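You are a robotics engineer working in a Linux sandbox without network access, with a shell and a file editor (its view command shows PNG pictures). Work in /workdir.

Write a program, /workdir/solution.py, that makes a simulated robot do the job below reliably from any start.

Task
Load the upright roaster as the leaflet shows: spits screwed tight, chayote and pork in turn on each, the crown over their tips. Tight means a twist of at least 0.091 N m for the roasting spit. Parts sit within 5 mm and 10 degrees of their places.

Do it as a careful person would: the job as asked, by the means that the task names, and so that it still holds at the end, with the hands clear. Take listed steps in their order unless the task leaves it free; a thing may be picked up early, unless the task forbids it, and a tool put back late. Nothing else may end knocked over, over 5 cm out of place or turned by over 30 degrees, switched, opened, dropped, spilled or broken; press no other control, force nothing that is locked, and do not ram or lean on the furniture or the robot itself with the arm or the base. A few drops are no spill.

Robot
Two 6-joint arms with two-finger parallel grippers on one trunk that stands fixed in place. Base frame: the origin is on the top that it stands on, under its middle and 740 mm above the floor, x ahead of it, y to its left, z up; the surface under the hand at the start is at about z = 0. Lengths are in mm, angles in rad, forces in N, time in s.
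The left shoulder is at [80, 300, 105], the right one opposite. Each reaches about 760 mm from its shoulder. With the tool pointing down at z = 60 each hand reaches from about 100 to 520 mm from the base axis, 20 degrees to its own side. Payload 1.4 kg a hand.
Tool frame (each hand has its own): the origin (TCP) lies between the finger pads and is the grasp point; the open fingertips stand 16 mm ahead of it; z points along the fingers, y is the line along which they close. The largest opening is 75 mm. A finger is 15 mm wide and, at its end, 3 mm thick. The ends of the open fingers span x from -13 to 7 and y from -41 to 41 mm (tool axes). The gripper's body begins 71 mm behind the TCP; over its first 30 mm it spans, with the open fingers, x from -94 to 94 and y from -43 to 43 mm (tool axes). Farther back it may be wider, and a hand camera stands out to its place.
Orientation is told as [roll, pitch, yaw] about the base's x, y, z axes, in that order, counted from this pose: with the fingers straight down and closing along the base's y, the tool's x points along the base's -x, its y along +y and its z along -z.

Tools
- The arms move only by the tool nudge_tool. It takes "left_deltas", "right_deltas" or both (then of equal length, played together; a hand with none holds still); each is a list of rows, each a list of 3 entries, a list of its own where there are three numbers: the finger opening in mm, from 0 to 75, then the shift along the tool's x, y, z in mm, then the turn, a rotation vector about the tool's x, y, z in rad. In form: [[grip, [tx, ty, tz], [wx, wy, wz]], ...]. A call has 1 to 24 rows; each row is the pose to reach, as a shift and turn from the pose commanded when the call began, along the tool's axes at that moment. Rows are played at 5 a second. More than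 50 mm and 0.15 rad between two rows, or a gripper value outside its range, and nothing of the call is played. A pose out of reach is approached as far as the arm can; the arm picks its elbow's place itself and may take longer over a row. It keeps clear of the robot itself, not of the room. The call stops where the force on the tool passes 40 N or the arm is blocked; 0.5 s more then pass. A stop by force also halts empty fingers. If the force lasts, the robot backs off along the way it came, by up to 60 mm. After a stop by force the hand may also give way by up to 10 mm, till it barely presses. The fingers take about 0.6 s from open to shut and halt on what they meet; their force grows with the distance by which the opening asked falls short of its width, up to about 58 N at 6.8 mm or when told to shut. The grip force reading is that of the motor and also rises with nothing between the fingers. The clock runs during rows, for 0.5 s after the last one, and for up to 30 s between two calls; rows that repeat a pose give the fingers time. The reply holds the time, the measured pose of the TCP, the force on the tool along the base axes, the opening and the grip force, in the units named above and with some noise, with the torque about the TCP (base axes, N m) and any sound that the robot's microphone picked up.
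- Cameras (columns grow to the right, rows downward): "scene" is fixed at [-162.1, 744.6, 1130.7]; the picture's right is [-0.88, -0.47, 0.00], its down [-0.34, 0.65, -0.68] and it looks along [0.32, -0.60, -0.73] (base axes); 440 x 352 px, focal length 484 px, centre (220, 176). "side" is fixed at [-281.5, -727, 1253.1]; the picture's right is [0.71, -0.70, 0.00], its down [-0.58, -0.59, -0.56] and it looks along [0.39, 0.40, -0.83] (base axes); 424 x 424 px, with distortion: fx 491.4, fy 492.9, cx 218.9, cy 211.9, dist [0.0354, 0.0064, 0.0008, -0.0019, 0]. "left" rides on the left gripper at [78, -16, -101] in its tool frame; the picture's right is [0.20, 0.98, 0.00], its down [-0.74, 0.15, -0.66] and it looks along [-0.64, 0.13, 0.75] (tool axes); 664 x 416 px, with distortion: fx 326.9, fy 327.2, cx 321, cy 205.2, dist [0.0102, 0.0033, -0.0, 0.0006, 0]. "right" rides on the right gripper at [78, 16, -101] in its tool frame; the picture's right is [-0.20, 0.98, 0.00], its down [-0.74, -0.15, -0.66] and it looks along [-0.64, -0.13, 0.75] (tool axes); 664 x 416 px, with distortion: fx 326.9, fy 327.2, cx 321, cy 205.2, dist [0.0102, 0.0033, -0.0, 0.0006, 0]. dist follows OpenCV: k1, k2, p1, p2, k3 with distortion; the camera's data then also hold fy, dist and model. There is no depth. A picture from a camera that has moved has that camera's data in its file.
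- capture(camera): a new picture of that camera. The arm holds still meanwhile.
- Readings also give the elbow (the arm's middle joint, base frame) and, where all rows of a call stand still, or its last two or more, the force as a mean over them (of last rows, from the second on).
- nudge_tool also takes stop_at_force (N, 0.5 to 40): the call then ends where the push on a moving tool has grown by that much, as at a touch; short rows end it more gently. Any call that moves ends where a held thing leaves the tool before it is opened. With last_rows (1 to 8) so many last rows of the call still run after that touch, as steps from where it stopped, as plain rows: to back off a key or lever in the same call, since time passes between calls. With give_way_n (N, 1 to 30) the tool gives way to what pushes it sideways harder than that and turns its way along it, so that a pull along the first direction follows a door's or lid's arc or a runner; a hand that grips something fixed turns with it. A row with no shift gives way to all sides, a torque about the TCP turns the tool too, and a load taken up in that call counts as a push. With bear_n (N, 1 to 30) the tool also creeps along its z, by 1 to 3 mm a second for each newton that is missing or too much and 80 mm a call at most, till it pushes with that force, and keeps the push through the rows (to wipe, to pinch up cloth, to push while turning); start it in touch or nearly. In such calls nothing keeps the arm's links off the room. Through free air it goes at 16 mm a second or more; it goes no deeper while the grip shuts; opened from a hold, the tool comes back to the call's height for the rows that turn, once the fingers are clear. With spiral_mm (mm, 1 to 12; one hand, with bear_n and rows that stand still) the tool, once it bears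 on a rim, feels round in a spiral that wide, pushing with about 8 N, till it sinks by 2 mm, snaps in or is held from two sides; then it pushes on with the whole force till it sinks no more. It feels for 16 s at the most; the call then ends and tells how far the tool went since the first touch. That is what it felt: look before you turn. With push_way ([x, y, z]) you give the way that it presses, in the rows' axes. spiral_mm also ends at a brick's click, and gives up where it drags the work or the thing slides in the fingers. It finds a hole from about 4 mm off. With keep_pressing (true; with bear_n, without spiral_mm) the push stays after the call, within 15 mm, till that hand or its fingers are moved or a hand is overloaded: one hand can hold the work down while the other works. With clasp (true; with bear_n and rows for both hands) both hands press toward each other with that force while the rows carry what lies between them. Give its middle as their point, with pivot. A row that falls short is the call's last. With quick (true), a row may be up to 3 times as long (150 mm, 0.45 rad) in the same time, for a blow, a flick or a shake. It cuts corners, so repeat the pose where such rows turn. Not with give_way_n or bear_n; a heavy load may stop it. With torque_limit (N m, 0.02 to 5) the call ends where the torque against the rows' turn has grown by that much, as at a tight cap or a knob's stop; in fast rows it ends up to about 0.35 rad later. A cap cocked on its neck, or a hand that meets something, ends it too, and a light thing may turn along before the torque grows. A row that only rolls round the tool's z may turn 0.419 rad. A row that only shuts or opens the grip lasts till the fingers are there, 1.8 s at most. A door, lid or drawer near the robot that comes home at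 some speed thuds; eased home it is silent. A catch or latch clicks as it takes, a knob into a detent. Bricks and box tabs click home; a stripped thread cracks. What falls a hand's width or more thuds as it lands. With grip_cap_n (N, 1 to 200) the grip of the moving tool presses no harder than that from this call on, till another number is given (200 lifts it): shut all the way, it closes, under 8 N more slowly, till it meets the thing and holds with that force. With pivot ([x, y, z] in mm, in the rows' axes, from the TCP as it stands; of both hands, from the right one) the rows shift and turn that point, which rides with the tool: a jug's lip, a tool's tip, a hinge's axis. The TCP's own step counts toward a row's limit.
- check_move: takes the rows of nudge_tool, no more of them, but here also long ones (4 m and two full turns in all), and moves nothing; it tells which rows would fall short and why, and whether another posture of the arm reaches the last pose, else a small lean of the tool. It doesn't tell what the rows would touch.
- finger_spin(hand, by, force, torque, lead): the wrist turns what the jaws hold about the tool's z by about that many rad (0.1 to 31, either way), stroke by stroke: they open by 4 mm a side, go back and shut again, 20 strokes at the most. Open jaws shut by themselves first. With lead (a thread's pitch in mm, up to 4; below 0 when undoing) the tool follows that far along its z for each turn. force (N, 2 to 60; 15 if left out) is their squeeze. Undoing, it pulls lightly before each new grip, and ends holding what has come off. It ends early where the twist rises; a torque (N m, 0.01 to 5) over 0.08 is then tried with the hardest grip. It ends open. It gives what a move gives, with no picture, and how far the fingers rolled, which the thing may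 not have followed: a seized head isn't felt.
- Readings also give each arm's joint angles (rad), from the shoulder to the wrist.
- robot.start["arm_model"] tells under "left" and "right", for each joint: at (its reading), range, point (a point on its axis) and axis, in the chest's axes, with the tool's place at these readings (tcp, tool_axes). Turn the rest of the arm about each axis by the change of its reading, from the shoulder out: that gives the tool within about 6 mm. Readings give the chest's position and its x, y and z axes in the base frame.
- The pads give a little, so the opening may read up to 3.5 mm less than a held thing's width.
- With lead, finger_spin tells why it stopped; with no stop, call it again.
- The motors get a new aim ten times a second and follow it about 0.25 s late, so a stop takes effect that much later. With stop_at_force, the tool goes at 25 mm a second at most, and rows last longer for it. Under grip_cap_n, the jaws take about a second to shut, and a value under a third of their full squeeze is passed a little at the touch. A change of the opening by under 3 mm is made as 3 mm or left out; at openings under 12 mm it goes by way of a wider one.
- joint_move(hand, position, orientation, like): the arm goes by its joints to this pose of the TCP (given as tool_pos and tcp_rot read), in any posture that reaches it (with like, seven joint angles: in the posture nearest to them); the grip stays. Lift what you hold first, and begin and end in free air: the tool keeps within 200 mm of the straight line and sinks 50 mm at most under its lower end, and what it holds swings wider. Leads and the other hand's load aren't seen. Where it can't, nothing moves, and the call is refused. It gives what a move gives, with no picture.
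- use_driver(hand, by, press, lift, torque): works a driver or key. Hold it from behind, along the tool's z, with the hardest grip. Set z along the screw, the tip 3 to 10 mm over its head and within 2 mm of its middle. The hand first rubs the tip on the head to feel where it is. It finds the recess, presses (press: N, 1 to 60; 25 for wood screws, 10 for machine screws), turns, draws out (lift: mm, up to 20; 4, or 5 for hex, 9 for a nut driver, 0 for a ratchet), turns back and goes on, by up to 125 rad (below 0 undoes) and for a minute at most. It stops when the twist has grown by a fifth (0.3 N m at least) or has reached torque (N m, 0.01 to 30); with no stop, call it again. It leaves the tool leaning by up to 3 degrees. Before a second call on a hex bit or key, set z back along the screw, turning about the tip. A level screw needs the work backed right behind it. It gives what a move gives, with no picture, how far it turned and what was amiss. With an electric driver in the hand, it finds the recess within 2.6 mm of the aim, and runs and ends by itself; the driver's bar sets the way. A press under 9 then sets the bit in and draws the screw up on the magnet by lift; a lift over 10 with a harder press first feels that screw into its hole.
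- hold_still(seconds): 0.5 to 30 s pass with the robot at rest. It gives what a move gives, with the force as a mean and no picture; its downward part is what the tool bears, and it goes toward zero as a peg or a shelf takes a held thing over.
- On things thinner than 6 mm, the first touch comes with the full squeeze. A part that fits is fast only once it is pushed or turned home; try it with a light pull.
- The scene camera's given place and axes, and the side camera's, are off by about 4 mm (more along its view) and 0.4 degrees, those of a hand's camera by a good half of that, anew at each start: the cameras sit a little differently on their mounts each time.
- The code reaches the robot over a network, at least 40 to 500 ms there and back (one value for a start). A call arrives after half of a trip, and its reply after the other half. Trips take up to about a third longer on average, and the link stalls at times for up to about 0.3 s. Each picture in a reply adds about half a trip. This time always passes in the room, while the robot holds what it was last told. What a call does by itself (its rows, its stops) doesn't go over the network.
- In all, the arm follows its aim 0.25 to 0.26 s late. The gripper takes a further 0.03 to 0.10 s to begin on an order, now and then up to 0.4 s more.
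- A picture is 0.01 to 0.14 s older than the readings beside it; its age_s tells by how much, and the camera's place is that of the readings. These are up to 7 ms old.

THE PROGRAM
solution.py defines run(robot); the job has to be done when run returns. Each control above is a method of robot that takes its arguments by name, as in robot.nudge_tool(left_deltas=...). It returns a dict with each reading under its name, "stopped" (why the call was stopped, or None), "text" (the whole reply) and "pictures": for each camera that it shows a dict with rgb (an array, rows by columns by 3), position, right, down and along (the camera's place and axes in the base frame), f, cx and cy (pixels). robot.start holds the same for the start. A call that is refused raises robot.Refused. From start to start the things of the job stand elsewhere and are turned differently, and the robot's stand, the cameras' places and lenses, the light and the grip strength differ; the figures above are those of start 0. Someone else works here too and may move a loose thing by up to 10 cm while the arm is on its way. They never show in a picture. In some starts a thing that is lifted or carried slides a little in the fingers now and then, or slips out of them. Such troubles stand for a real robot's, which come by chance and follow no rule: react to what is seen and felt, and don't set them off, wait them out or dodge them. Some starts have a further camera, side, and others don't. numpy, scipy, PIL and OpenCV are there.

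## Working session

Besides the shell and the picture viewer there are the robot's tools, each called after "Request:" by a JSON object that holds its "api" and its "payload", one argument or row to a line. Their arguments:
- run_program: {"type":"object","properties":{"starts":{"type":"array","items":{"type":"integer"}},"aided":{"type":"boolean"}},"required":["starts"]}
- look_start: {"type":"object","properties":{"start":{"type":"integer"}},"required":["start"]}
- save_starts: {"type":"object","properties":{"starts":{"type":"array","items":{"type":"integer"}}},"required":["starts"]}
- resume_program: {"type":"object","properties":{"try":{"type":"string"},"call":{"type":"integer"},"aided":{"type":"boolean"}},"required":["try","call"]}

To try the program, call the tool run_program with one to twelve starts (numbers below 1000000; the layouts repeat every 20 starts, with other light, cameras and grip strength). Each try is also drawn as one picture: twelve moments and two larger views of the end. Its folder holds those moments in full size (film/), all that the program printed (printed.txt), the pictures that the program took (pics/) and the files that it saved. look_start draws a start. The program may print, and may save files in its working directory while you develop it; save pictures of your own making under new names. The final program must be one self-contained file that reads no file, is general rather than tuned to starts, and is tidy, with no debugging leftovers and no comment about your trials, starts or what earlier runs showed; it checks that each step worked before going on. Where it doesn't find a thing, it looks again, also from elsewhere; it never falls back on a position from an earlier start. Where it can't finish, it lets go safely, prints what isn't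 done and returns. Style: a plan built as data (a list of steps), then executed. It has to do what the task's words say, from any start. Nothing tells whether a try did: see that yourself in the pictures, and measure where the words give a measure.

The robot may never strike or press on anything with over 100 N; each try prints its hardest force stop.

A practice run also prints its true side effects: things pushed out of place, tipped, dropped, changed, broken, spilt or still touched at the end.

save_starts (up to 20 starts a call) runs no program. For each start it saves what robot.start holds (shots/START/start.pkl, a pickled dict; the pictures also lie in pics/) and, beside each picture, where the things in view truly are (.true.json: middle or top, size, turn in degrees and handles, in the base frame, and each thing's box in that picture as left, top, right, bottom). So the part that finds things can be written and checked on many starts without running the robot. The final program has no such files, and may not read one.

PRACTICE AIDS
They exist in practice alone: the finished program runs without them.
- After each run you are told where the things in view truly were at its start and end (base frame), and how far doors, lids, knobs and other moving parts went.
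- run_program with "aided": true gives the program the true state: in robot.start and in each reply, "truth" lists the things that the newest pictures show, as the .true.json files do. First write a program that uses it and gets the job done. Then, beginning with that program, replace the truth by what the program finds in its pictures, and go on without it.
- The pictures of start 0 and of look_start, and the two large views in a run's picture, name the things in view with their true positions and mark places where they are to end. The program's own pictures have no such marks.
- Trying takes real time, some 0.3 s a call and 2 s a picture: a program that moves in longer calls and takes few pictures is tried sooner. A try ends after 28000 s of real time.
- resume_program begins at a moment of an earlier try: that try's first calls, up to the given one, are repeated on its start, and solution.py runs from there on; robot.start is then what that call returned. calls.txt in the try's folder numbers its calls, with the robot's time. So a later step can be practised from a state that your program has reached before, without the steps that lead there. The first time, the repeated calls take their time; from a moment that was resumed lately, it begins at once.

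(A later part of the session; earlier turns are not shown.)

```bash
cd /workdir && cat src/c_arm.py
```

```text
# ---------------------------------------------------------------- the arms
def slab(*edges):
    """Corners of a convex piece of the hand, from edges (x, z, least y, greatest y) in tool axes."""
    return np.array([[x, y, z] for x, z, *ys in edges for y in ys], float)


FINGER = (slab((7, 16, 0, 3), (-6, 16, 0, 3), (8, -16, 0, 7), (-43, -16, 0, 7)),
          slab((8, -16, 0, 7), (-43, -16, 0, 7), (9, -54, 0, 26), (9, -68, 0, 26), (-96, -44, 0, 26), (-96, -68, 0, 26)))
SLIDE = slab((8, -60, -48, 48), (-96, -60, -48, 48), (0, -130, -34, 34), (-96, -130, -34, 34))
CAMERA = slab((76, -100, -40, 40), (92, -85, -40, 40), (107, -102, -40, 40), (90, -120, -40, 40))
BRACKET = slab((-15, -104, -14, 14), (-15, -118, -14, 14), (80, -100, -22, 22), (80, -112, -22, 22))
WRIST = slab((-8, -130, -36, 36), (-80, -130, -36, 36), (-8, -270, -36, 36), (-80, -270, -36, 36))
LEAST_REACH = 150.0
HAND_BALLS = np.array([[-10, 0, -20], [-45, -25, -65], [-45, 25, -65], [-44, 0, -110], [20, 0, -110], [80, 0, -105]])


def fingers(gap):
    return [(part + gap / 2 * Y) * [1, side, 1] for side in (-1, 1) for part in FINGER]


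@lru_cache(maxsize=None)
def hand_shape(gap):
    """The hand's convex pieces as (lowest corner, highest corner, faces), and points on their edges."""
    parts = fingers(gap) + [SLIDE, CAMERA, BRACKET, WRIST]
    hulls = [(part.min(0), part.max(0), np.unique(ConvexHull(part).equations.round(4), axis=0)) for part in parts]
    blades = [part[2:4] + t * (part[6:8] - part[2:4]) for part in parts[0:4:2] for t in (0.25, 0.5, 0.75)]
    return hulls, np.concatenate(parts + blades)


class Chain:
    """An arm's kinematics; all methods take whole batches of postures."""

    def __init__(self, model, chest, chest_axes):
        self.at, self.range = np.array(model["at"])[JOINTS], np.array(model["range"])[JOINTS]
        self.points = np.array(model["point"])[JOINTS] @ chest_axes + chest
        self.axes = unit(np.array(model["axis"])[JOINTS] @ chest_axes)
        self.tcp = np.array(model["tcp"]) @ chest_axes + chest
        self.tool = orthonormal((np.array(model["tool_axes"]) @ chest_axes).T)
        self.base = self.points[0]

    def bent(self, offsets, tilt, shift, about):
        """This chain with its joints' zeros off and its base tilted, so placed that at one posture its TCP is off by a shift."""
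        chain, turn = copy.copy(self), rot([*tilt, 0])
        chain.at, chain.axes, chain.tool = self.at - offsets, self.axes @ turn.T, turn @ self.tool
        move = self.pose(about)[0] + shift - turn @ self.pose(about + offsets)[0]
        chain.points, chain.tcp = self.points @ turn.T + move, turn @ self.tcp + move
        return chain

    def links(self, q):
        """TCP, tool axes, and each joint's axis and point."""
        q = np.asarray(q, float)
        turns = rot(self.axes * (q - self.at)[..., None])
        m, t = np.broadcast_to(np.eye(3), q.shape[:-1] + (3, 3)), np.zeros(q.shape[:-1] + (3,))
        axes, points = [], []
        for i in range(6):
            axes.append(m @ self.axes[i])
            points.append(m @ self.points[i] + t)
            m = m @ turns[..., i, :, :]
            t = points[-1] - m @ self.points[i]
        return m @ self.tcp + t, m @ self.tool, np.stack(axes, -2), np.stack(points, -2)

    def pose(self, q):
        return self.links(q)[:2]

    def guess(self, p, axes):
        wrist = p + axes @ (self.tool.T @ (self.points[5] - self.tcp))
        swing = bearing(wrist - self.base)
        q = np.tile([0.0, 0.3, 1.5, 1.0, np.pi / 2, 0.0], swing.shape + (1,))
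        q[..., 0] = self.at[0] + np.sign(self.axes[0, 2]) * (swing - bearing(self.points[5] - self.base))
        closing = np.einsum("...ij,...i->...j", rot(swing[..., None] * Z), axes[..., 1])
        q[..., 5] = np.sign(self.axes[5, 2]) * wrap(bearing(closing) - np.pi / 2)
        return q

    def solve(self, p, axes, q=None):
        """Postures for tool poses, and the slack of each (below 0: out of reach)."""
        shape = np.broadcast_shapes(np.shape(p)[:-1], np.shape(axes)[:-2])
        p, axes = np.broadcast_to(p, shape + (3,)).reshape(-1, 3), np.broadcast_to(axes, shape + (3, 3)).reshape(-1, 3, 3)
        q = self.guess(p, axes) if q is None else np.array(np.broadcast_to(q, shape + (6,))).reshape(-1, 6)
        busy = np.arange(len(q))
        for _ in range(20):
            tcp, now, a, o = self.links(q[busy])
            error = np.concatenate([p[busy] - tcp, 200 * rotvec(axes[busy] @ np.swapaxes(now, 1, 2))], 1)
            jt = np.concatenate([np.cross(a, tcp[:, None] - o), 200 * a], 2)
            step = np.linalg.solve(jt @ np.swapaxes(jt, 1, 2) + 20 * np.eye(6), jt @ error[..., None])[..., 0]
            q[busy] += step / np.maximum(1, np.abs(step).max(1, keepdims=True) / 0.5)
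            busy = busy[norm(error) > 0.1]
            if not len(busy):
                break
        slack = self.slack(q)
        slack[busy] = -1.0
        return q.reshape(shape + (6,)), slack.reshape(shape)

    def slack(self, q):
        """About how many radians postures stay from the joints' ends, from full stretch and from the first axis."""
        _, _, a, o = self.links(q)
        ends = np.minimum(q - self.range[:, 0], self.range[:, 1] - q) - [0, 0, 0.2, 0, 0, 0]
        return np.minimum(ends.min(1), (np.sum(np.cross(a[:, 1], Z) * (o[:, 4] - self.base), 1) - LEAST_REACH) / 400)


class Arm:
    """One arm. Postures are joint readings; the chain turns them into true poses, the nominal chain into read ones."""

    LAG = np.array([0.05, 0.16, 0.13, 0.46, 0.48, 0.48]) * DEG

    def __init__(self, link, name):
        self.link, self.name = link, name
        self.side = 1 if name == "left" else -1
        start = link.reading
        self.chain = self.nominal = Chain(start["arm_model"][name], np.array(start["chest position"]), np.array(start["chest axes"]))
        self.lens = View(start["pictures"][name])
        self.seat = self.nominal_seat = self.chain.tool.T @ (self.lens.pos - self.chain.tcp), self.chain.tool.T @ self.lens.axes
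        self.gain, self.aim, self.sag = None, self.q, np.zeros(6)
        self.opening, self.held, self.shunned = OPEN, None, []
        self.parked = self.chain.solve(at_height(self.chain.base + [130, self.side * 190, 0], 150), tool_axes(self.side * 55 * DEG, 15 * DEG))[0]

    def read(self, key):
        return np.array(self.link.reading[f"{self.name}_{key}"], float)

    @property
    def q(self):
        roll, pitch, yaw = self.read("tcp_rot")
        axes = rot(yaw * Z) @ rot(pitch * Y) @ rot(roll * X) @ DOWN
        return self.nominal.solve(self.read("tool_pos"), axes, self.read("joint angles")[JOINTS])[0]

    @property
    def gap(self):
        return float(self.read("finger_gap"))

    @property
    def load(self):
        """Balls round what the hand holds, in tool axes."""
        return NOTHING if self.held is None else self.held.balls()

    @property
    def loaded(self):
        """Whether the fingers still feel what they took."""
        return self.held is not None and abs(self.gap - self.held.WIDTH) < 5 and self.read("finger_force") > 1

    def pose(self):
        return self.chain.pose(self.q)

    def posture(self, p, axes, near):
        q, slack = self.chain.solve(p, axes, near)
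        if np.min(slack) < -0.005:
            raise Trouble(f"the {self.name} hand doesn't reach there")
        return q

    def reluctance(self, q):
        """A cost for postures like those in which something has just gone wrong."""
        return sum(8 * np.exp(-(norm(q - bad) / 0.3) ** 2) for bad in self.shunned)

    def body(self, q=None, hand=True):
        """Balls round the arm's links."""
        p, axes, _, joints = self.chain.links(self.q if q is None else q)
        t = np.linspace(0, 1, 7)[:, None]
        links = [joints[..., i, None, :] * (1 - t) + joints[..., i + 1, None, :] * t for i in (1, 2)]
        if hand:
            links += [joints[..., 4:, :], p[..., None, :] + HAND_BALLS @ np.swapaxes(axes, -1, -2)]
        centres = np.concatenate(links, -2)
        return np.concatenate([centres, np.full(centres.shape[:-1] + (1,), 46.0)], -1)

    def camera(self, p, axes):
        """The hand camera's place and axes for a tool pose."""
        return p + axes @ self.seat[0], axes @ self.seat[1]

    def place(self, view):
        """Put a picture of this hand where the calibration says that it was taken."""
        view.tool = self.chain.pose(view.q)
        view.pos, view.axes = self.camera(*view.tool)

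    def look(self):
        view = View(self.link.picture(self.name), self.gain)
        axes = view.axes @ self.nominal_seat[1].T
        view.q = self.nominal.solve(view.pos - axes @ self.nominal_seat[0], axes, self.q)[0]
        view.gap = self.gap
        view.free = self.finger_mask(view.gap)
        self.place(view)
        return view

    def finger_mask(self, gap):
        """1 where the camera sees past its own gripper."""
        free = np.ones(self.lens.raw.shape[:2], np.uint8)
        for part in fingers(gap) + [SLIDE]:
            cv2.fillConvexPoly(free, cv2.convexHull(np.int32(np.round(self.lens.pixel((part - self.seat[0]) @ self.seat[1])))), 0)
        return cv2.erode(free, np.ones((7, 7), np.uint8))

    def send(self, rows, **options):
        """Play rows. Tells whether a stop that was asked for ended them early."""
        reply = self.link.call("nudge_tool", **{self.name + "_deltas": rows}, **options)
        why = str(reply["stopped"] or "")
        if "left the tool" in why:
            self.aim = self.q
            raise Slipped(f"the {self.name} hand lost its hold")
        if why or "out of reach" in reply["text"]:
            self.rest()
            if "asked" not in why and "spiral_mm" not in options:
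                raise Trouble(f"the {self.name} hand was stopped: {why or 'out of reach'}")
        return bool(why)

    def play(self, postures, **options):
        """Send postures as rows. A light hold may be taken for lost while the fingers still feel it; then the rows go on."""
        lo, hi = self.chain.range.T
        postures, gap, alarms = np.clip(postures, lo + 0.003, hi - 0.003), self.gap, 0
        while len(postures):
            part = postures[:24]
            (p0, axes0), (p, axes) = self.nominal.pose(self.aim), self.nominal.pose(part)
            try:
                if self.send([[float(self.opening), a.tolist(), b.tolist()] for a, b in zip((p - p0) @ axes0, rotvec(axes0.T @ axes))], **options):
                    return True
                self.aim, postures = part[-1], postures[24:]
            except Slipped:
                alarms += 1
                if alarms > 6 or abs(self.gap - gap) > 2 or self.read("finger_force") < 1.5:
                    raise
                postures = postures[np.argmin(norm(part - self.aim)):]
        if self.held is not None and not self.loaded:
            raise Slipped(f"the {self.held.name} is no longer in the {self.name} hand")
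        return False

    def follow(self, postures, step=35.0, **options):
        """Play postures, filled in so that no row is too long."""
        rows = [self.aim]
        for q in postures:
            (p0, p1), (a0, a1) = self.chain.pose(np.array([rows[-1], q]))
            n = max(norm(p1 - p0) / step, norm(rotvec(a0.T @ a1)) / 0.12, np.abs(q - rows[-1]).max() / 0.12, 1)
            while True:
                line = np.linspace(rows[-1], q, int(np.ceil(n)) + 1)
                p, axes = self.chain.pose(line)
                if norm(np.diff(p, axis=0)).max() < 48 and norm(rotvec(np.swapaxes(axes[:-1], 1, 2) @ axes[1:])).max() < 0.145:
                    break
                n += 1
            rows.extend(line[1:])
        return self.play(rows[1:], **options)

    def trace(self, p, axes, rest=1, **options):
        """Lead the tool through close poses, each joint's aim ahead by what its friction holds back."""
        path = [self.q]
        for i in range(0, len(p), 10):
            path.extend(self.posture(p[i:i + 10], axes[i:i + 10], path[-1]))
        path = path[1:] + self.sag + self.LAG * np.tanh(np.diff(path, axis=0) / (0.03 * DEG))
        return self.follow(list(path) + [path[-1]] * rest, step=45.0, **options)

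    def line(self, p, axes=None, step=8.0, **options):
        p0, axes0 = self.pose()
        turn = np.zeros(3) if axes is None else rotvec(axes0.T @ axes)
        n = int(np.ceil(max(norm(p - p0) / step, norm(turn) / 0.08, 1)))
        t = np.arange(1, n + 1)[:, None] / n
        return self.trace(p0 + t * (p - p0), axes0 @ rot(t * turn), **options)

    def settle(self, p, axes, point=np.zeros(3), within=1.0):
        """In free air, creep onto a pose till a point of the tool is close to where it should be; its height matters less."""
        for creep in range(6):
            now, now_axes = self.pose()
            error = now + now_axes @ point - p - axes @ point
            if norm(error * [1, 1, 0.25]) < within + 0.1 * creep:
                break
            if creep:
                self.sag = np.clip(self.sag + 0.4 * (self.posture(p, axes, self.q) - self.q), -DEG, DEG)
            self.line(p + np.clip(error[2], -1.5, 1.5) * (creep > 0) * Z, axes, step=4.0)
        return error

    def lower(self, p, axes, early=6.0, beyond=6.0, force=8.0):
        """Go down to a pose and a little beyond it, feeling for a touch. Tells how far above the pose it came; None without one.

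        The joints' friction stops the hand too, but only a touch stops it twice at one height.
        """
        heights = [np.inf]
        while len(heights) < 10:
            far = self.pose()[0][2] > p[2] + early + 2 and len(heights) == 1
            if not (far and self.line(p + early * Z, axes, step=5.0, rest=0, stop_at_force=force + 3)
                    or self.line(p - beyond * Z, axes, step=1.2, stop_at_force=force)):
                return None
            heights.append(self.pose()[0][2] - p[2])
            if heights[-2] - heights[-1] < 1.0:
                break
        return heights[-1]

    def feel_in(self, width):
        """Bear down on a rim and feel round for the hole."""
        self.send([[float(self.opening), [0, 0, 0], [0, 0, 0]]] * 3, bear_n=8, spiral_mm=width,
                  push_way=(-self.pose()[1][2]).tolist())
        self.sag = np.zeros(6)
        self.rest()

    def lift(self, rise):
        """Go straight up, as far as the arm can."""
        p, axes = self.pose()
        rises = np.linspace(0, rise, 12)
        slack = self.chain.solve(p + np.outer(rises, Z), axes, self.q)[1]
        self.line(p + rises[np.cumprod(slack > min(slack[0], 0.005) - 0.002).sum() - 1] * Z)

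    def rest(self):
        """Make the pose that the hand has reached its command."""
        aim = self.q
        self.link.call("joint_move", hand=self.name, position=self.read("tool_pos").tolist(),
                       orientation=self.read("tcp_rot").tolist(), like=self.read("joint angles").tolist())
        self.aim = aim

    def work_fingers(self, openings, newtons=200):
        self.opening = openings[-1]
        self.send([[float(opening), [0, 0, 0], [0, 0, 0]] for opening in openings], grip_cap_n=newtons)

    def grip(self, opening, newtons=200):
        """Open or shut the fingers where they stand; gives the gap."""
        self.work_fingers([opening] * (2 if opening > self.gap else 6), newtons)
        return self.gap


class Link:
    """The robot, with its newest readings."""

    def __init__(self, robot):
        self.robot, self.reading = robot, dict(robot.start)

    def call(self, control, **arguments):
        try:
            reply = getattr(self.robot, control)(**arguments)
        except self.robot.Refused as refusal:
            raise Trouble(f"{control} was refused: {refusal}") from None
        self.reading.update({k: v for k, v in reply.items() if k != "pictures"})
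        return reply

    def picture(self, camera):
        return self.call("capture", camera=camera)["pictures"][camera]
```

```bash
cd /workdir && cat src/d_foot.py src/d_stock.py src/f_cal.py
```

```text
# ---------------------------------------------------------------- the foot
BLUE = 0.22


def find_foot(view):
    """The middle of the blue dish, from the circle that its outline makes at the rim's height; or None.

    A circle that comes out too wide or too narrow tells how far off the camera's height is.
    """
    best, most = None, 0.3
    chance = np.random.default_rng(0)
    for patch in blobs(opened(view.blue - view.red > BLUE), 150)[:4]:
        uv = outline(patch)
        points = view.on_plane(uv[view.shows(uv, 3)], RIM_Z)[:, :2]
        if len(points) < 30:
            continue
        terms = np.column_stack([2 * points, np.ones(len(points))])
        for _ in range(80):
            near = chance.choice(len(points), 3, replace=False)
            for _ in range(2):
                *centre, rest = np.linalg.lstsq(terms[near], norm(points[near]) ** 2, rcond=None)[0]
                radius = np.sqrt(max(rest + norm(centre) ** 2, 0))
                near = np.abs(norm(points - centre) - radius) < 2.5 + 1 / view.scale(at_height(centre, 0))
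            if not (0.8 < radius / FOOT_R < 1.25 and 120 < centre[0] < 560 and abs(centre[1]) < 600):
                continue
            arc = len(np.unique(np.floor(bearing(points[near] - centre) / (5 * DEG)))) / 72
            inside = view.project(circle(at_height(centre, RIM_Z), 0.75 * radius))
            if arc > most and view.sample(np.float32(patch), inside[view.shows(inside)]).sum() > 12:
                best, most = view.pos + (at_height(centre, RIM_Z) - view.pos) * FOOT_R / radius - RIM_Z * Z, arc
    return best


def stud_pixels(view, origin):
    """Middles of the small patches that aren't blue on the dish's floor."""
    middle = origin + (FLOOR_Z + STUD_H / 2) * Z
    floor = np.zeros(view.grey.shape, np.uint8)
    cv2.fillConvexPoly(floor, np.int32(view.project(circle(middle, STUD_CIRCLE + 20))), 1)
    floor = (floor > 0) & (view.free > 0)
    if floor.sum() < 200:
        return np.zeros((0, 2))
    blueness = view.blue - view.red
    dull = floor & (blueness < 0.55 * np.percentile(blueness[floor], 20))
    inner = cv2.erode(np.uint8(floor), np.ones((3, 3)), borderValue=0) > 0
    whole = view.scale(middle) ** 2 * 6 * STUD_H
    found = np.reshape([centroid(p) for p in blobs(dull, 0.15 * whole) if p.sum() < 2.5 * whole and inner[p].all()], (-1, 2))
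    return found[np.abs(apart(view.on_plane(found, middle[2]), middle) - STUD_CIRCLE) < 8]


def sight_foot(view, origin, yaw=None):
    """Fit the dish to a picture, tilt and height left free.

    Gives (origin, axes, information) of the dish in the picture's frame, or None.
    """
    ring = heading(np.arange(120) * 3 * DEG)
    sigma = np.array([2.5 * DEG, 2.5 * DEG, 10.0, 30.0, 30.0, 12.0]) / 0.7
    x, studs, model = np.zeros(6), np.zeros((0, 2)), np.zeros((0, 3))

    def pixels(points, x):
        return view.project(origin + x[3:] + points @ rot(x[:3] * [1, 1, 0]).T)

    rim = FOOT_R * ring + RIM_Z * Z
    blueness, excess = view.blue - view.red, view.rgb[..., 2] - view.rgb[..., 0]
    for reach in (8 * view.scale(origin) + 3, 6.0, 3.5, 2.5):
        uv = pixels(rim, x)
        normals = outward(uv)
        found, good = view.edges(excess, uv, normals, reach, 3)
        good &= (view.sample(blueness, found - 2.5 * normals) > BLUE) & (view.sample(blueness, found + 4 * normals) < BLUE)
        if good.sum() < 25:
            return None
        if reach < 3:
            studs = stud_pixels(view, origin + x[3:])
            angles = bearing(view.on_plane(studs, origin[2] + x[5] + FLOOR_Z + STUD_H / 2) - origin - x[3:])
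            if len(studs):
                seen = np.angle(np.exp(3j * angles).sum()) / 3
                yaw = seen if yaw is None else yaw + wrap(seen - yaw, 120 * DEG)
                keep = np.abs(wrap(angles - yaw, 120 * DEG)) < 8 * DEG
                studs, angles = studs[keep], angles[keep]
                model = STUD_CIRCLE * heading(angles - wrap(angles - yaw, 120 * DEG)) + (FLOOR_Z + STUD_H / 2) * Z

        def residuals(x):
            across = np.sum((pixels(rim[good], x) - found[good]) * normals[good], 1)
            return np.concatenate([across, (pixels(model @ rot(x[2] * Z).T, x) - studs).ravel()])

        x, r, information = robust_fit(residuals, x, [1e-4] * 3 + [0.02] * 3, sigma, soft=max(0.6, reach / 5))
    if np.sum(np.abs(r[:good.sum()]) < 1) < max(22, 0.6 * good.sum()):
        return None
    return dict(origin=origin + x[3:], axes=rot(x[:3] * [1, 1, 0]) @ rot((x[2] + (yaw or 0)) * Z), information=information, studs=len(studs))


def table_gain(view, centre):
    """Colour gains that make the table round the dish grey."""
    uv = view.project(np.concatenate([circle(at_height(centre, 0), FOOT_R + d, n=90) for d in (18, 26, 34)]))
    uv = uv[view.shows(uv)]
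    plain = np.abs(view.sample(view.blue - view.red, uv)) < 0.16
    return neutral_gain(view.sample(view.raw, uv[plain])) if plain.sum() > 30 else view.gain


def fingertip_pixels(arm, views):
    """Where the two open fingertips show, from the brightest that each pixel was in several pictures."""
    bright = np.max([v.grey / np.median(v.grey[v.free > 0]) for v in views], 0).astype(np.float32)
    pos, axes = arm.seat
    tips, found = np.array([[6.3, side * (views[0].gap / 2 + 1.7), TIP_Z] for side in (-1, 1)]), []
    for u, v in np.int32(views[0].pixel((tips - pos) @ axes)):
        window = cv2.resize(bright[v - 25:v + 35, u - 30:u + 30], None, fx=4, fy=4, interpolation=cv2.INTER_CUBIC)
        dark = window < 0.5 * (np.percentile(window[:60], 30) + np.percentile(window[160:], 8))
        patches = [p for p in blobs(opened(dark, 5), 800) if p[-1].any()]
        if not patches:
            return tips[:0], np.zeros((0, 2))
        rows, columns = np.nonzero(patches[0])
        top = rows <= rows.min() + 8
        found.append([(columns[top].mean() + 0.5) / 4 - 0.5 + u - 30, rows.min() / 4 - 0.5 + v - 25])
    return tips, np.array(found)



def calibrate(arm, sightings, foot, first):
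    """Fit the arm's errors and its camera's seat to several sightings of the dish. Gives the dish and the misfit.

    The first arm tells where the dish is; the second is placed so that it agrees.
    """
    play = np.array([0.1, 0.08, 0.08, 0.12, 0.15, 0.4]) * DEG
    tips, tip_pixels = fingertip_pixels(arm, [view for view, _ in sightings])
    q = np.array([view.q for view, _ in sightings])
    home = arm.nominal.solve(at_height(arm.nominal.base, 130) + 340 * X, DOWN)[0]
    local, whiten = [], []
    for view, s in sightings:
        local.append((view.axes.T @ (s["origin"] - view.pos), view.axes.T @ s["axes"]))
        _, _, axes, points = arm.chain.links(view.q)
        jac = np.concatenate([axes, np.cross(axes, s["origin"] - points)], 1).T * play
        spread = np.linalg.inv(s["information"] + np.diag([1, 1, 1e-3, 1e-4, 1e-4, 1e-4])) * 0.7 ** 2
        whiten.append(np.linalg.inv(np.linalg.cholesky(spread + jac @ jac.T + np.diag([1e-6] * 3 + [0.1] * 3))))
    origins, frames = (np.array(a) for a in zip(*local))
    yaw = bearing(sightings[0][1]["axes"][:, 0])
    yaw = yaw if first else yaw + wrap(bearing(foot.axes[:, 0]) - yaw, 120 * DEG)
    sigma = np.concatenate([np.array([1.5, 1, 1, 3, 2, 3, 1, 1]) * DEG, [2.5, 2.5, 3] if first else [15, 15, 3],
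                            [2.0] * 3, [0.2 * DEG] * 3, [50, 50, 1] if first else [0.05, 0.05, 1e-4]])
    mean = np.concatenate([np.zeros(17), foot.pos[:2], [yaw]])

    def residuals(x):
        arm.chain = arm.nominal.bent(x[:6], x[6:8], x[8:11], home)
        arm.seat = arm.nominal_seat[0] + x[11:14], arm.nominal_seat[1] @ rot(x[14:17])
        pos, axes = arm.camera(*arm.chain.pose(q))
        turns = rotvec(axes @ frames @ rot(-x[19] * Z))
        errors = np.concatenate([turns, pos + np.einsum("nij,nj->ni", axes, origins) - at_height(x[17:19], 0)], 1)
        seat = (arm.lens.pixel((tips - arm.seat[0]) @ arm.seat[1]) - tip_pixels).ravel() / 0.5
        return np.concatenate([np.einsum("nij,nj->ni", whiten, errors).ravel(), seat])

    x = mean
    for soft in (100.0, 10.0, 2.5):
        x, r, _ = robust_fit(residuals, x, np.minimum(sigma / 300, 0.01), sigma, mean, soft=soft)
    return Roaster(x[17:19], x[19]) if first else foot, float(np.sqrt(np.mean(np.minimum(r ** 2, 25))))


# ---------------------------------------------------------------- what lies on the table
CELL = 3.0


def grid(low, high, z, step=CELL):
    return np.moveaxis(np.mgrid[low[0]:high[0]:step, low[1]:high[1]:step, z:z + 1][..., 0], 0, -1).astype(float)


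def sharpness(view, points):
    """Pixels to the millimetre that a picture gives to level ground at some points."""
    d = points - view.pos
    return view.shows(view.project(points)) * np.minimum(np.maximum(-d[..., 2], 0) * view.focal[0] / norm(d) ** 2, 1.2)


def from_above(views, cells, layers):
    """The mean of some picture layers at cells of the table, and how well each cell was seen."""
    total, weight = 0, np.full(cells.shape[:-1], 1e-4)
    for view in views:
        w = sharpness(view, cells) ** 3
        total = total + w[..., None] * view.sample(np.float32(np.dstack(layers(view) + [view.free])), view.project(cells))
        weight += w
        view.shed()
    return np.moveaxis(total[..., :-1] / weight[..., None], -1, 0), weight ** (1 / 3)


def disc_mean(image, radius):
    disc = np.float32(cv2.getStructuringElement(cv2.MORPH_ELLIPSE, (2 * round(radius / CELL) + 1,) * 2))
    return cv2.filter2D(np.float32(image), -1, disc / disc.sum(), borderType=cv2.BORDER_CONSTANT)


def peaks(points, scores, distance, most):
    """Indices of the best scores, none close to a better one."""
    scores, found = np.array(scores, float), []
    while len(found) < most and len(scores) and scores.max() > 0:
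        found.append(np.argmax(scores))
        scores[norm(points - points[found[-1]]) < distance] = 0
    return found


class Ground:
    """The height of the table, its two boards and the dish."""

    def __init__(self, foot, views):
        self.foot, self.middle, self.boards = foot, foot.pos[1], []
        cells = grid(foot.pos - [300, 520, 0], foot.pos + [260, 520, 0], BOARD_Z)
        (wood,), _ = from_above(views, cells, lambda v: [(v.blue < -0.17) & (v.red > 0.07) & (v.red + v.blue < 0.04)])
        for patch in blobs(opened(wood > 0.6, 5), 4000)[:2]:
            middle, size, angle = cv2.minAreaRect(np.float32(cells[patch][:, :2]))
            self.boards.append((at_height(middle, 0), rot(angle * DEG * Z), np.array(size) / 2 + 1))
        if len(self.boards) < 2:
            raise Trouble("the two boards don't show")
        middle = max((middle for middle, _, _ in self.boards), key=lambda middle: middle[1])
        self.pegs = balls(middle + [[111, y, BOARD_Z + 5] for y in (-70, 10, 90)], 5.0)
        far = max(middle[0] + np.abs(axes[0, :2]) @ half for middle, axes, half in self.boards)
        self.leaflet = refit(Leaflet([far + 3, foot.pos[1], 1]), views, freedoms((6, 15, 0), (0, 0, 1)), 8)

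    def barred(self, points):
        """Where no loose thing can lie: under the leaflet, off the table or at the robot's feet."""
        x, y, _ = np.moveaxis((points - self.leaflet.pos) @ self.leaflet.axes, -1, 0)
        feet = (points[..., 0] < 110) & (np.abs(np.abs(points[..., 1]) - 300) < 110) | (apart(points, 0 * Z) < 90)
        return (x > -5) & (np.abs(y) < Leaflet.HALF) | (np.abs(points[..., 1] - self.middle) > TABLE_HALF) | feet

    def off_boards(self, points):
        """How far points lie outside the boards; below 0 on them."""
        return np.min([(np.abs((points - middle) @ axes)[..., :2] - half).max(-1) for middle, axes, half in self.boards], 0)

    def height(self, points, slack=0.0):
        r = apart(points, self.foot.pos)
        return np.select([r < FOOT_R - 14 - slack, r < FOOT_R + slack, self.off_boards(points) < slack], [FLOOR_Z, RIM_Z, BOARD_Z], 0.0)

    def level_off(self, thing):
        """Set a thing flat on the ground, where it seems to lie so."""
        heights = self.height(circle(thing.pos, 8.0, n=8))
        on_edge = np.ptp(self.height(circle(thing.pos, 24.0, n=16))) > 0
        if thing.tilt < (11 if on_edge else 25) * DEG:
            z = heights[np.argmin(np.abs(heights - thing.BOTTOM - thing.pos[2]))]
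            thing.pos, thing.axes = at_height(thing.pos, z - thing.BOTTOM), rot(bearing(thing.axes[:, 0]) * Z)

    def laid_spits(self, nuts, yaws):
        """Poses in which spits would rest, with their nuts at some places."""
        nuts = nuts * [1, 1, 0] + (self.height(nuts, 5.0) + NUT_R)[:, None] * Z
        s = np.arange(40.0, 101.0, 12.0)
        under = self.height(nuts[:, None] + s[:, None] * heading(yaws)[:, None])
        slope = ((under + ROD_R - nuts[:, 2:]) / s).max(1)
        axes = rot(yaws[:, None] * Z) @ rot((np.pi / 2 - np.arctan(slope))[:, None] * Y)
        return nuts - axes[..., 2] * NUT_H / 2, axes


def scan(thing, pos, axes, views):
    """The share of a thing's edges that the pictures bear out, for each of many rough poses."""
    middles = pos + axes @ thing.BALLS[:, :3].mean(0)
    grades = np.array([sharpness(view, middles) ** 2 for view in views])
    grades *= (grades >= np.sort(grades, 0)[-min(4, len(views))]) & (grades > 0.3 * grades.max(0))
    found, could = np.zeros(len(pos)), np.zeros(len(pos))
    for view, grade in zip(views, grades):
        chosen = np.nonzero(grade)[0]
        if len(chosen):
            field = blurred(thing.moved(np.median(pos[chosen], 0), np.eye(3)), view, 2.5)
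            for part in np.array_split(chosen, 1 + len(chosen) // 2000):
                a, b = match(thing, pos[part], axes[part], view, field)
                found[part] += grade[part] * a
                could[part] += grade[part] * (b + 60)
            view.shed()
    return found / np.maximum(could, 1e-9)


def refit(thing, views, ways, most=5):
    views = best_views(thing, views, most)
    if not views:
        thing.share = 0.0
        return thing
    thing = fit(thing, views, ways)
    for view in views:
        view.shed()
    return thing


def take_stock(views, cells, ground, wanted, known):
    """Find things among some cells of the table, besides the known; wanted tells how many there can be of each kind."""
    (green, red, busy), seen = from_above(views, cells, lambda v: [Chayote.colour(v), Pork.colour(v), norm(v.all_edges)])
    usable = (seen > 0.3) & ~ground.barred(cells)
    found = []
    for kind, colour in ((Chayote, green), (Pork, red)):
        fill = disc_mean(colour, 19)[usable]
        for i in peaks(cells[usable], fill - 0.3, 30, 8):
            found.append(refit(kind(at_height(cells[usable][i], 15)), views, freedoms((4, 4, 5), (14, 14, 0))))
            ground.level_off(found[-1])
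    for thing in found:
        usable &= apart(cells, thing.pos) > 27
    places, busy = cells[::2, ::2][usable[::2, ::2]], disc_mean(busy, 14)[::2, ::2][usable[::2, ::2]]
    level = places * [1, 1, 0] + ground.height(places)[:, None] * Z
    places = places[np.argsort(-busy)[:max(len(places) // 12, 150)]]
    if wanted[Crown] and len(places):
        pos, yaws = np.repeat(places, 15, 0), np.tile(np.arange(15) * 8 * DEG, len(places))
        pos[:, 2], axes = ground.height(pos), rot(yaws[:, None] * Z)
        for i in peaks(pos, scan(Crown(0 * Z), pos, axes, views), 30, 3):
            found.append(refit(Crown(pos[i], axes[i]), views, freedoms((3, 3, 3), (2, 2, 4))))
            ground.level_off(found[-1])
    if wanted[Spit] and len(places):
        pos, axes = ground.laid_spits(np.repeat(places, 72, 0), np.tile(np.arange(72) * 5 * DEG, len(places)))
        for i in peaks(np.hstack([pos, 40 * axes[..., 2]]), scan(Spit(0 * Z), pos, axes, views), 25, 6 + 3 * wanted[Spit]):
            found.append(refit(Spit(pos[i], axes[i]), views, freedoms((3, 3, 4), (3, 3, 0), axes[i])))
        for i in peaks(level, scan(Spit(0 * Z), level, np.tile(np.eye(3), (len(level), 1, 1)), views), 25, 3):
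            found.append(refit(Spit(level[i]), views, freedoms((3, 3, 0))))
    kept = []
    for thing in sorted(found, key=lambda thing: -thing.share):
        room_left = sum(type(other) is type(thing) for other in kept) < wanted[type(thing)]
        inside = between(balls(thing.balls()[:, :3], 0)[:, None], np.concatenate([other.balls() for other in kept + known])) < 0
        if room_left and thing.share > thing.LEAST and inside.mean() < 0.1:
            kept.append(thing)
    return kept
# ---------------------------------------------------------------- where to look from
def viewpoints(room, arm, target, distance, count=1500, lowest=100.0, seed=0):
    """Random safe postures that show a target in the upper middle of the hand's picture."""
    chance = np.random.default_rng(seed)
    out = bearing(target - arm.chain.base)
    axes = rot(out * Z) @ tool_axes(0, chance.uniform(-25, 45, count) * DEG, chance.uniform(-30, 30, count) * DEG)
    axes = axes @ rot(chance.uniform(-110, 110, (count, 1)) * DEG * Z)
    seat, lens = arm.camera(np.zeros(3), axes)
    uv = arm.lens.centre * [1, 0.56] + chance.uniform(-1, 1, (count, 2)) * [90, 15]
    rays = np.einsum("nij,nj->ni", lens, arm.lens.ray(uv) @ arm.lens.axes)
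    p = target - rays * chance.uniform(*distance, (count, 1)) - seat
    keep = (rays[:, 2] < -0.5) & (p[:, 2] > lowest) & (apart(p, arm.chain.base) > 120)
    q, slack = arm.chain.solve(p[keep], axes[keep])
    q = q[(slack > 0.05) & (np.abs(q[:, 0]) < 105 * DEG)]
    return q[room.clearance(arm, q, floor=lowest - TIP_Z - 30) > 25] if len(q) else q


def in_sight(room, arm, q, points, margin=25):
    """For each posture, how many pixels to the millimetre each point would get; 0 where it wouldn't show."""
    p, axes = arm.chain.pose(q)
    eyes, lenses = arm.camera(p, axes)
    held = np.concatenate([p[:, None] + arm.load[:, :3] @ np.swapaxes(axes, 1, 2), np.tile(arm.load[:, 3:], (len(q), 1, 1))], 2)
    free = cv2.erode(arm.finger_mask(arm.opening), np.ones((margin, margin), np.uint8), borderValue=0)
    standing = np.concatenate([room.posts, room.other(arm).body()])
    grades = np.zeros((len(q), len(points)))
    for grade, eye, lens, links in zip(grades, eyes, lenses, np.concatenate([arm.body(q, hand=False), held], 1)):
        local = (points - eye) @ lens
        shown = np.nonzero((arm.lens.sample(free, arm.lens.pixel(local)) > 0) & (local[:, 2] > 50))[0]
        rays, blocks = unit(points[shown] - eye), np.concatenate([standing, links])
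        along = np.clip(rays @ (blocks[:, :3] - eye).T, 0, norm(local[shown])[:, None])
        hidden = (norm(blocks[:, :3] - eye) ** 2 - 2 * along * (rays @ (blocks[:, :3] - eye).T) + along ** 2 < blocks[:, 3] ** 2).any(1)
        grade[shown] = ~hidden * arm.lens.focal[0] / norm(local[shown]) * np.maximum(-rays[:, 2], 0)
    return grades


def tour(postures, first):
    """An order that makes a short way through some postures."""
    left, way = list(postures), [first]
    while left:
        way.append(left.pop(int(np.argmin((np.abs(np.array(left) - way[-1]) * [2, 1, 1, 1, 1, 1]).max(1)))))
    return way[1:]


def spread_out(postures, count):
    """Some of the postures, as unlike each other as can be."""
    weights = np.array([2, 1, 1, 1.5, 1.5, 0.6])
    chosen = [postures[np.argmin(norm((postures - postures.mean(0)) * weights))]]
    while len(chosen) < min(count, len(postures)):
        chosen.append(postures[np.argmax(norm((postures[:, None] - chosen) * weights).min(1))])
    return chosen


def covering(room, arm, cells, most, seed, times=2):
    """Postures whose pictures together show each cell of the table several times."""
    chance = np.random.default_rng(seed)
    targets = cells[chance.choice(len(cells), 24)]
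    pool = np.concatenate([viewpoints(room, arm, t, (240, 400), 250, 110, seed + i) for i, t in enumerate(targets)])
    worth = np.clip((in_sight(room, arm, pool, cells) - 0.4) / 0.3, 0, 1)
    chosen, missing = [], np.full(len(cells), float(times))
    while len(chosen) < most and len(pool):
        gains = np.minimum(worth, missing) @ (missing + 0.2)
        best = np.argmax(gains)
        if gains[best] < 12:
            break
        chosen.append(pool[best])
        missing = np.maximum(missing - worth[best], 0)
        worth[np.abs(pool - pool[best]).max(1) < 0.35] = 0
    return chosen
```

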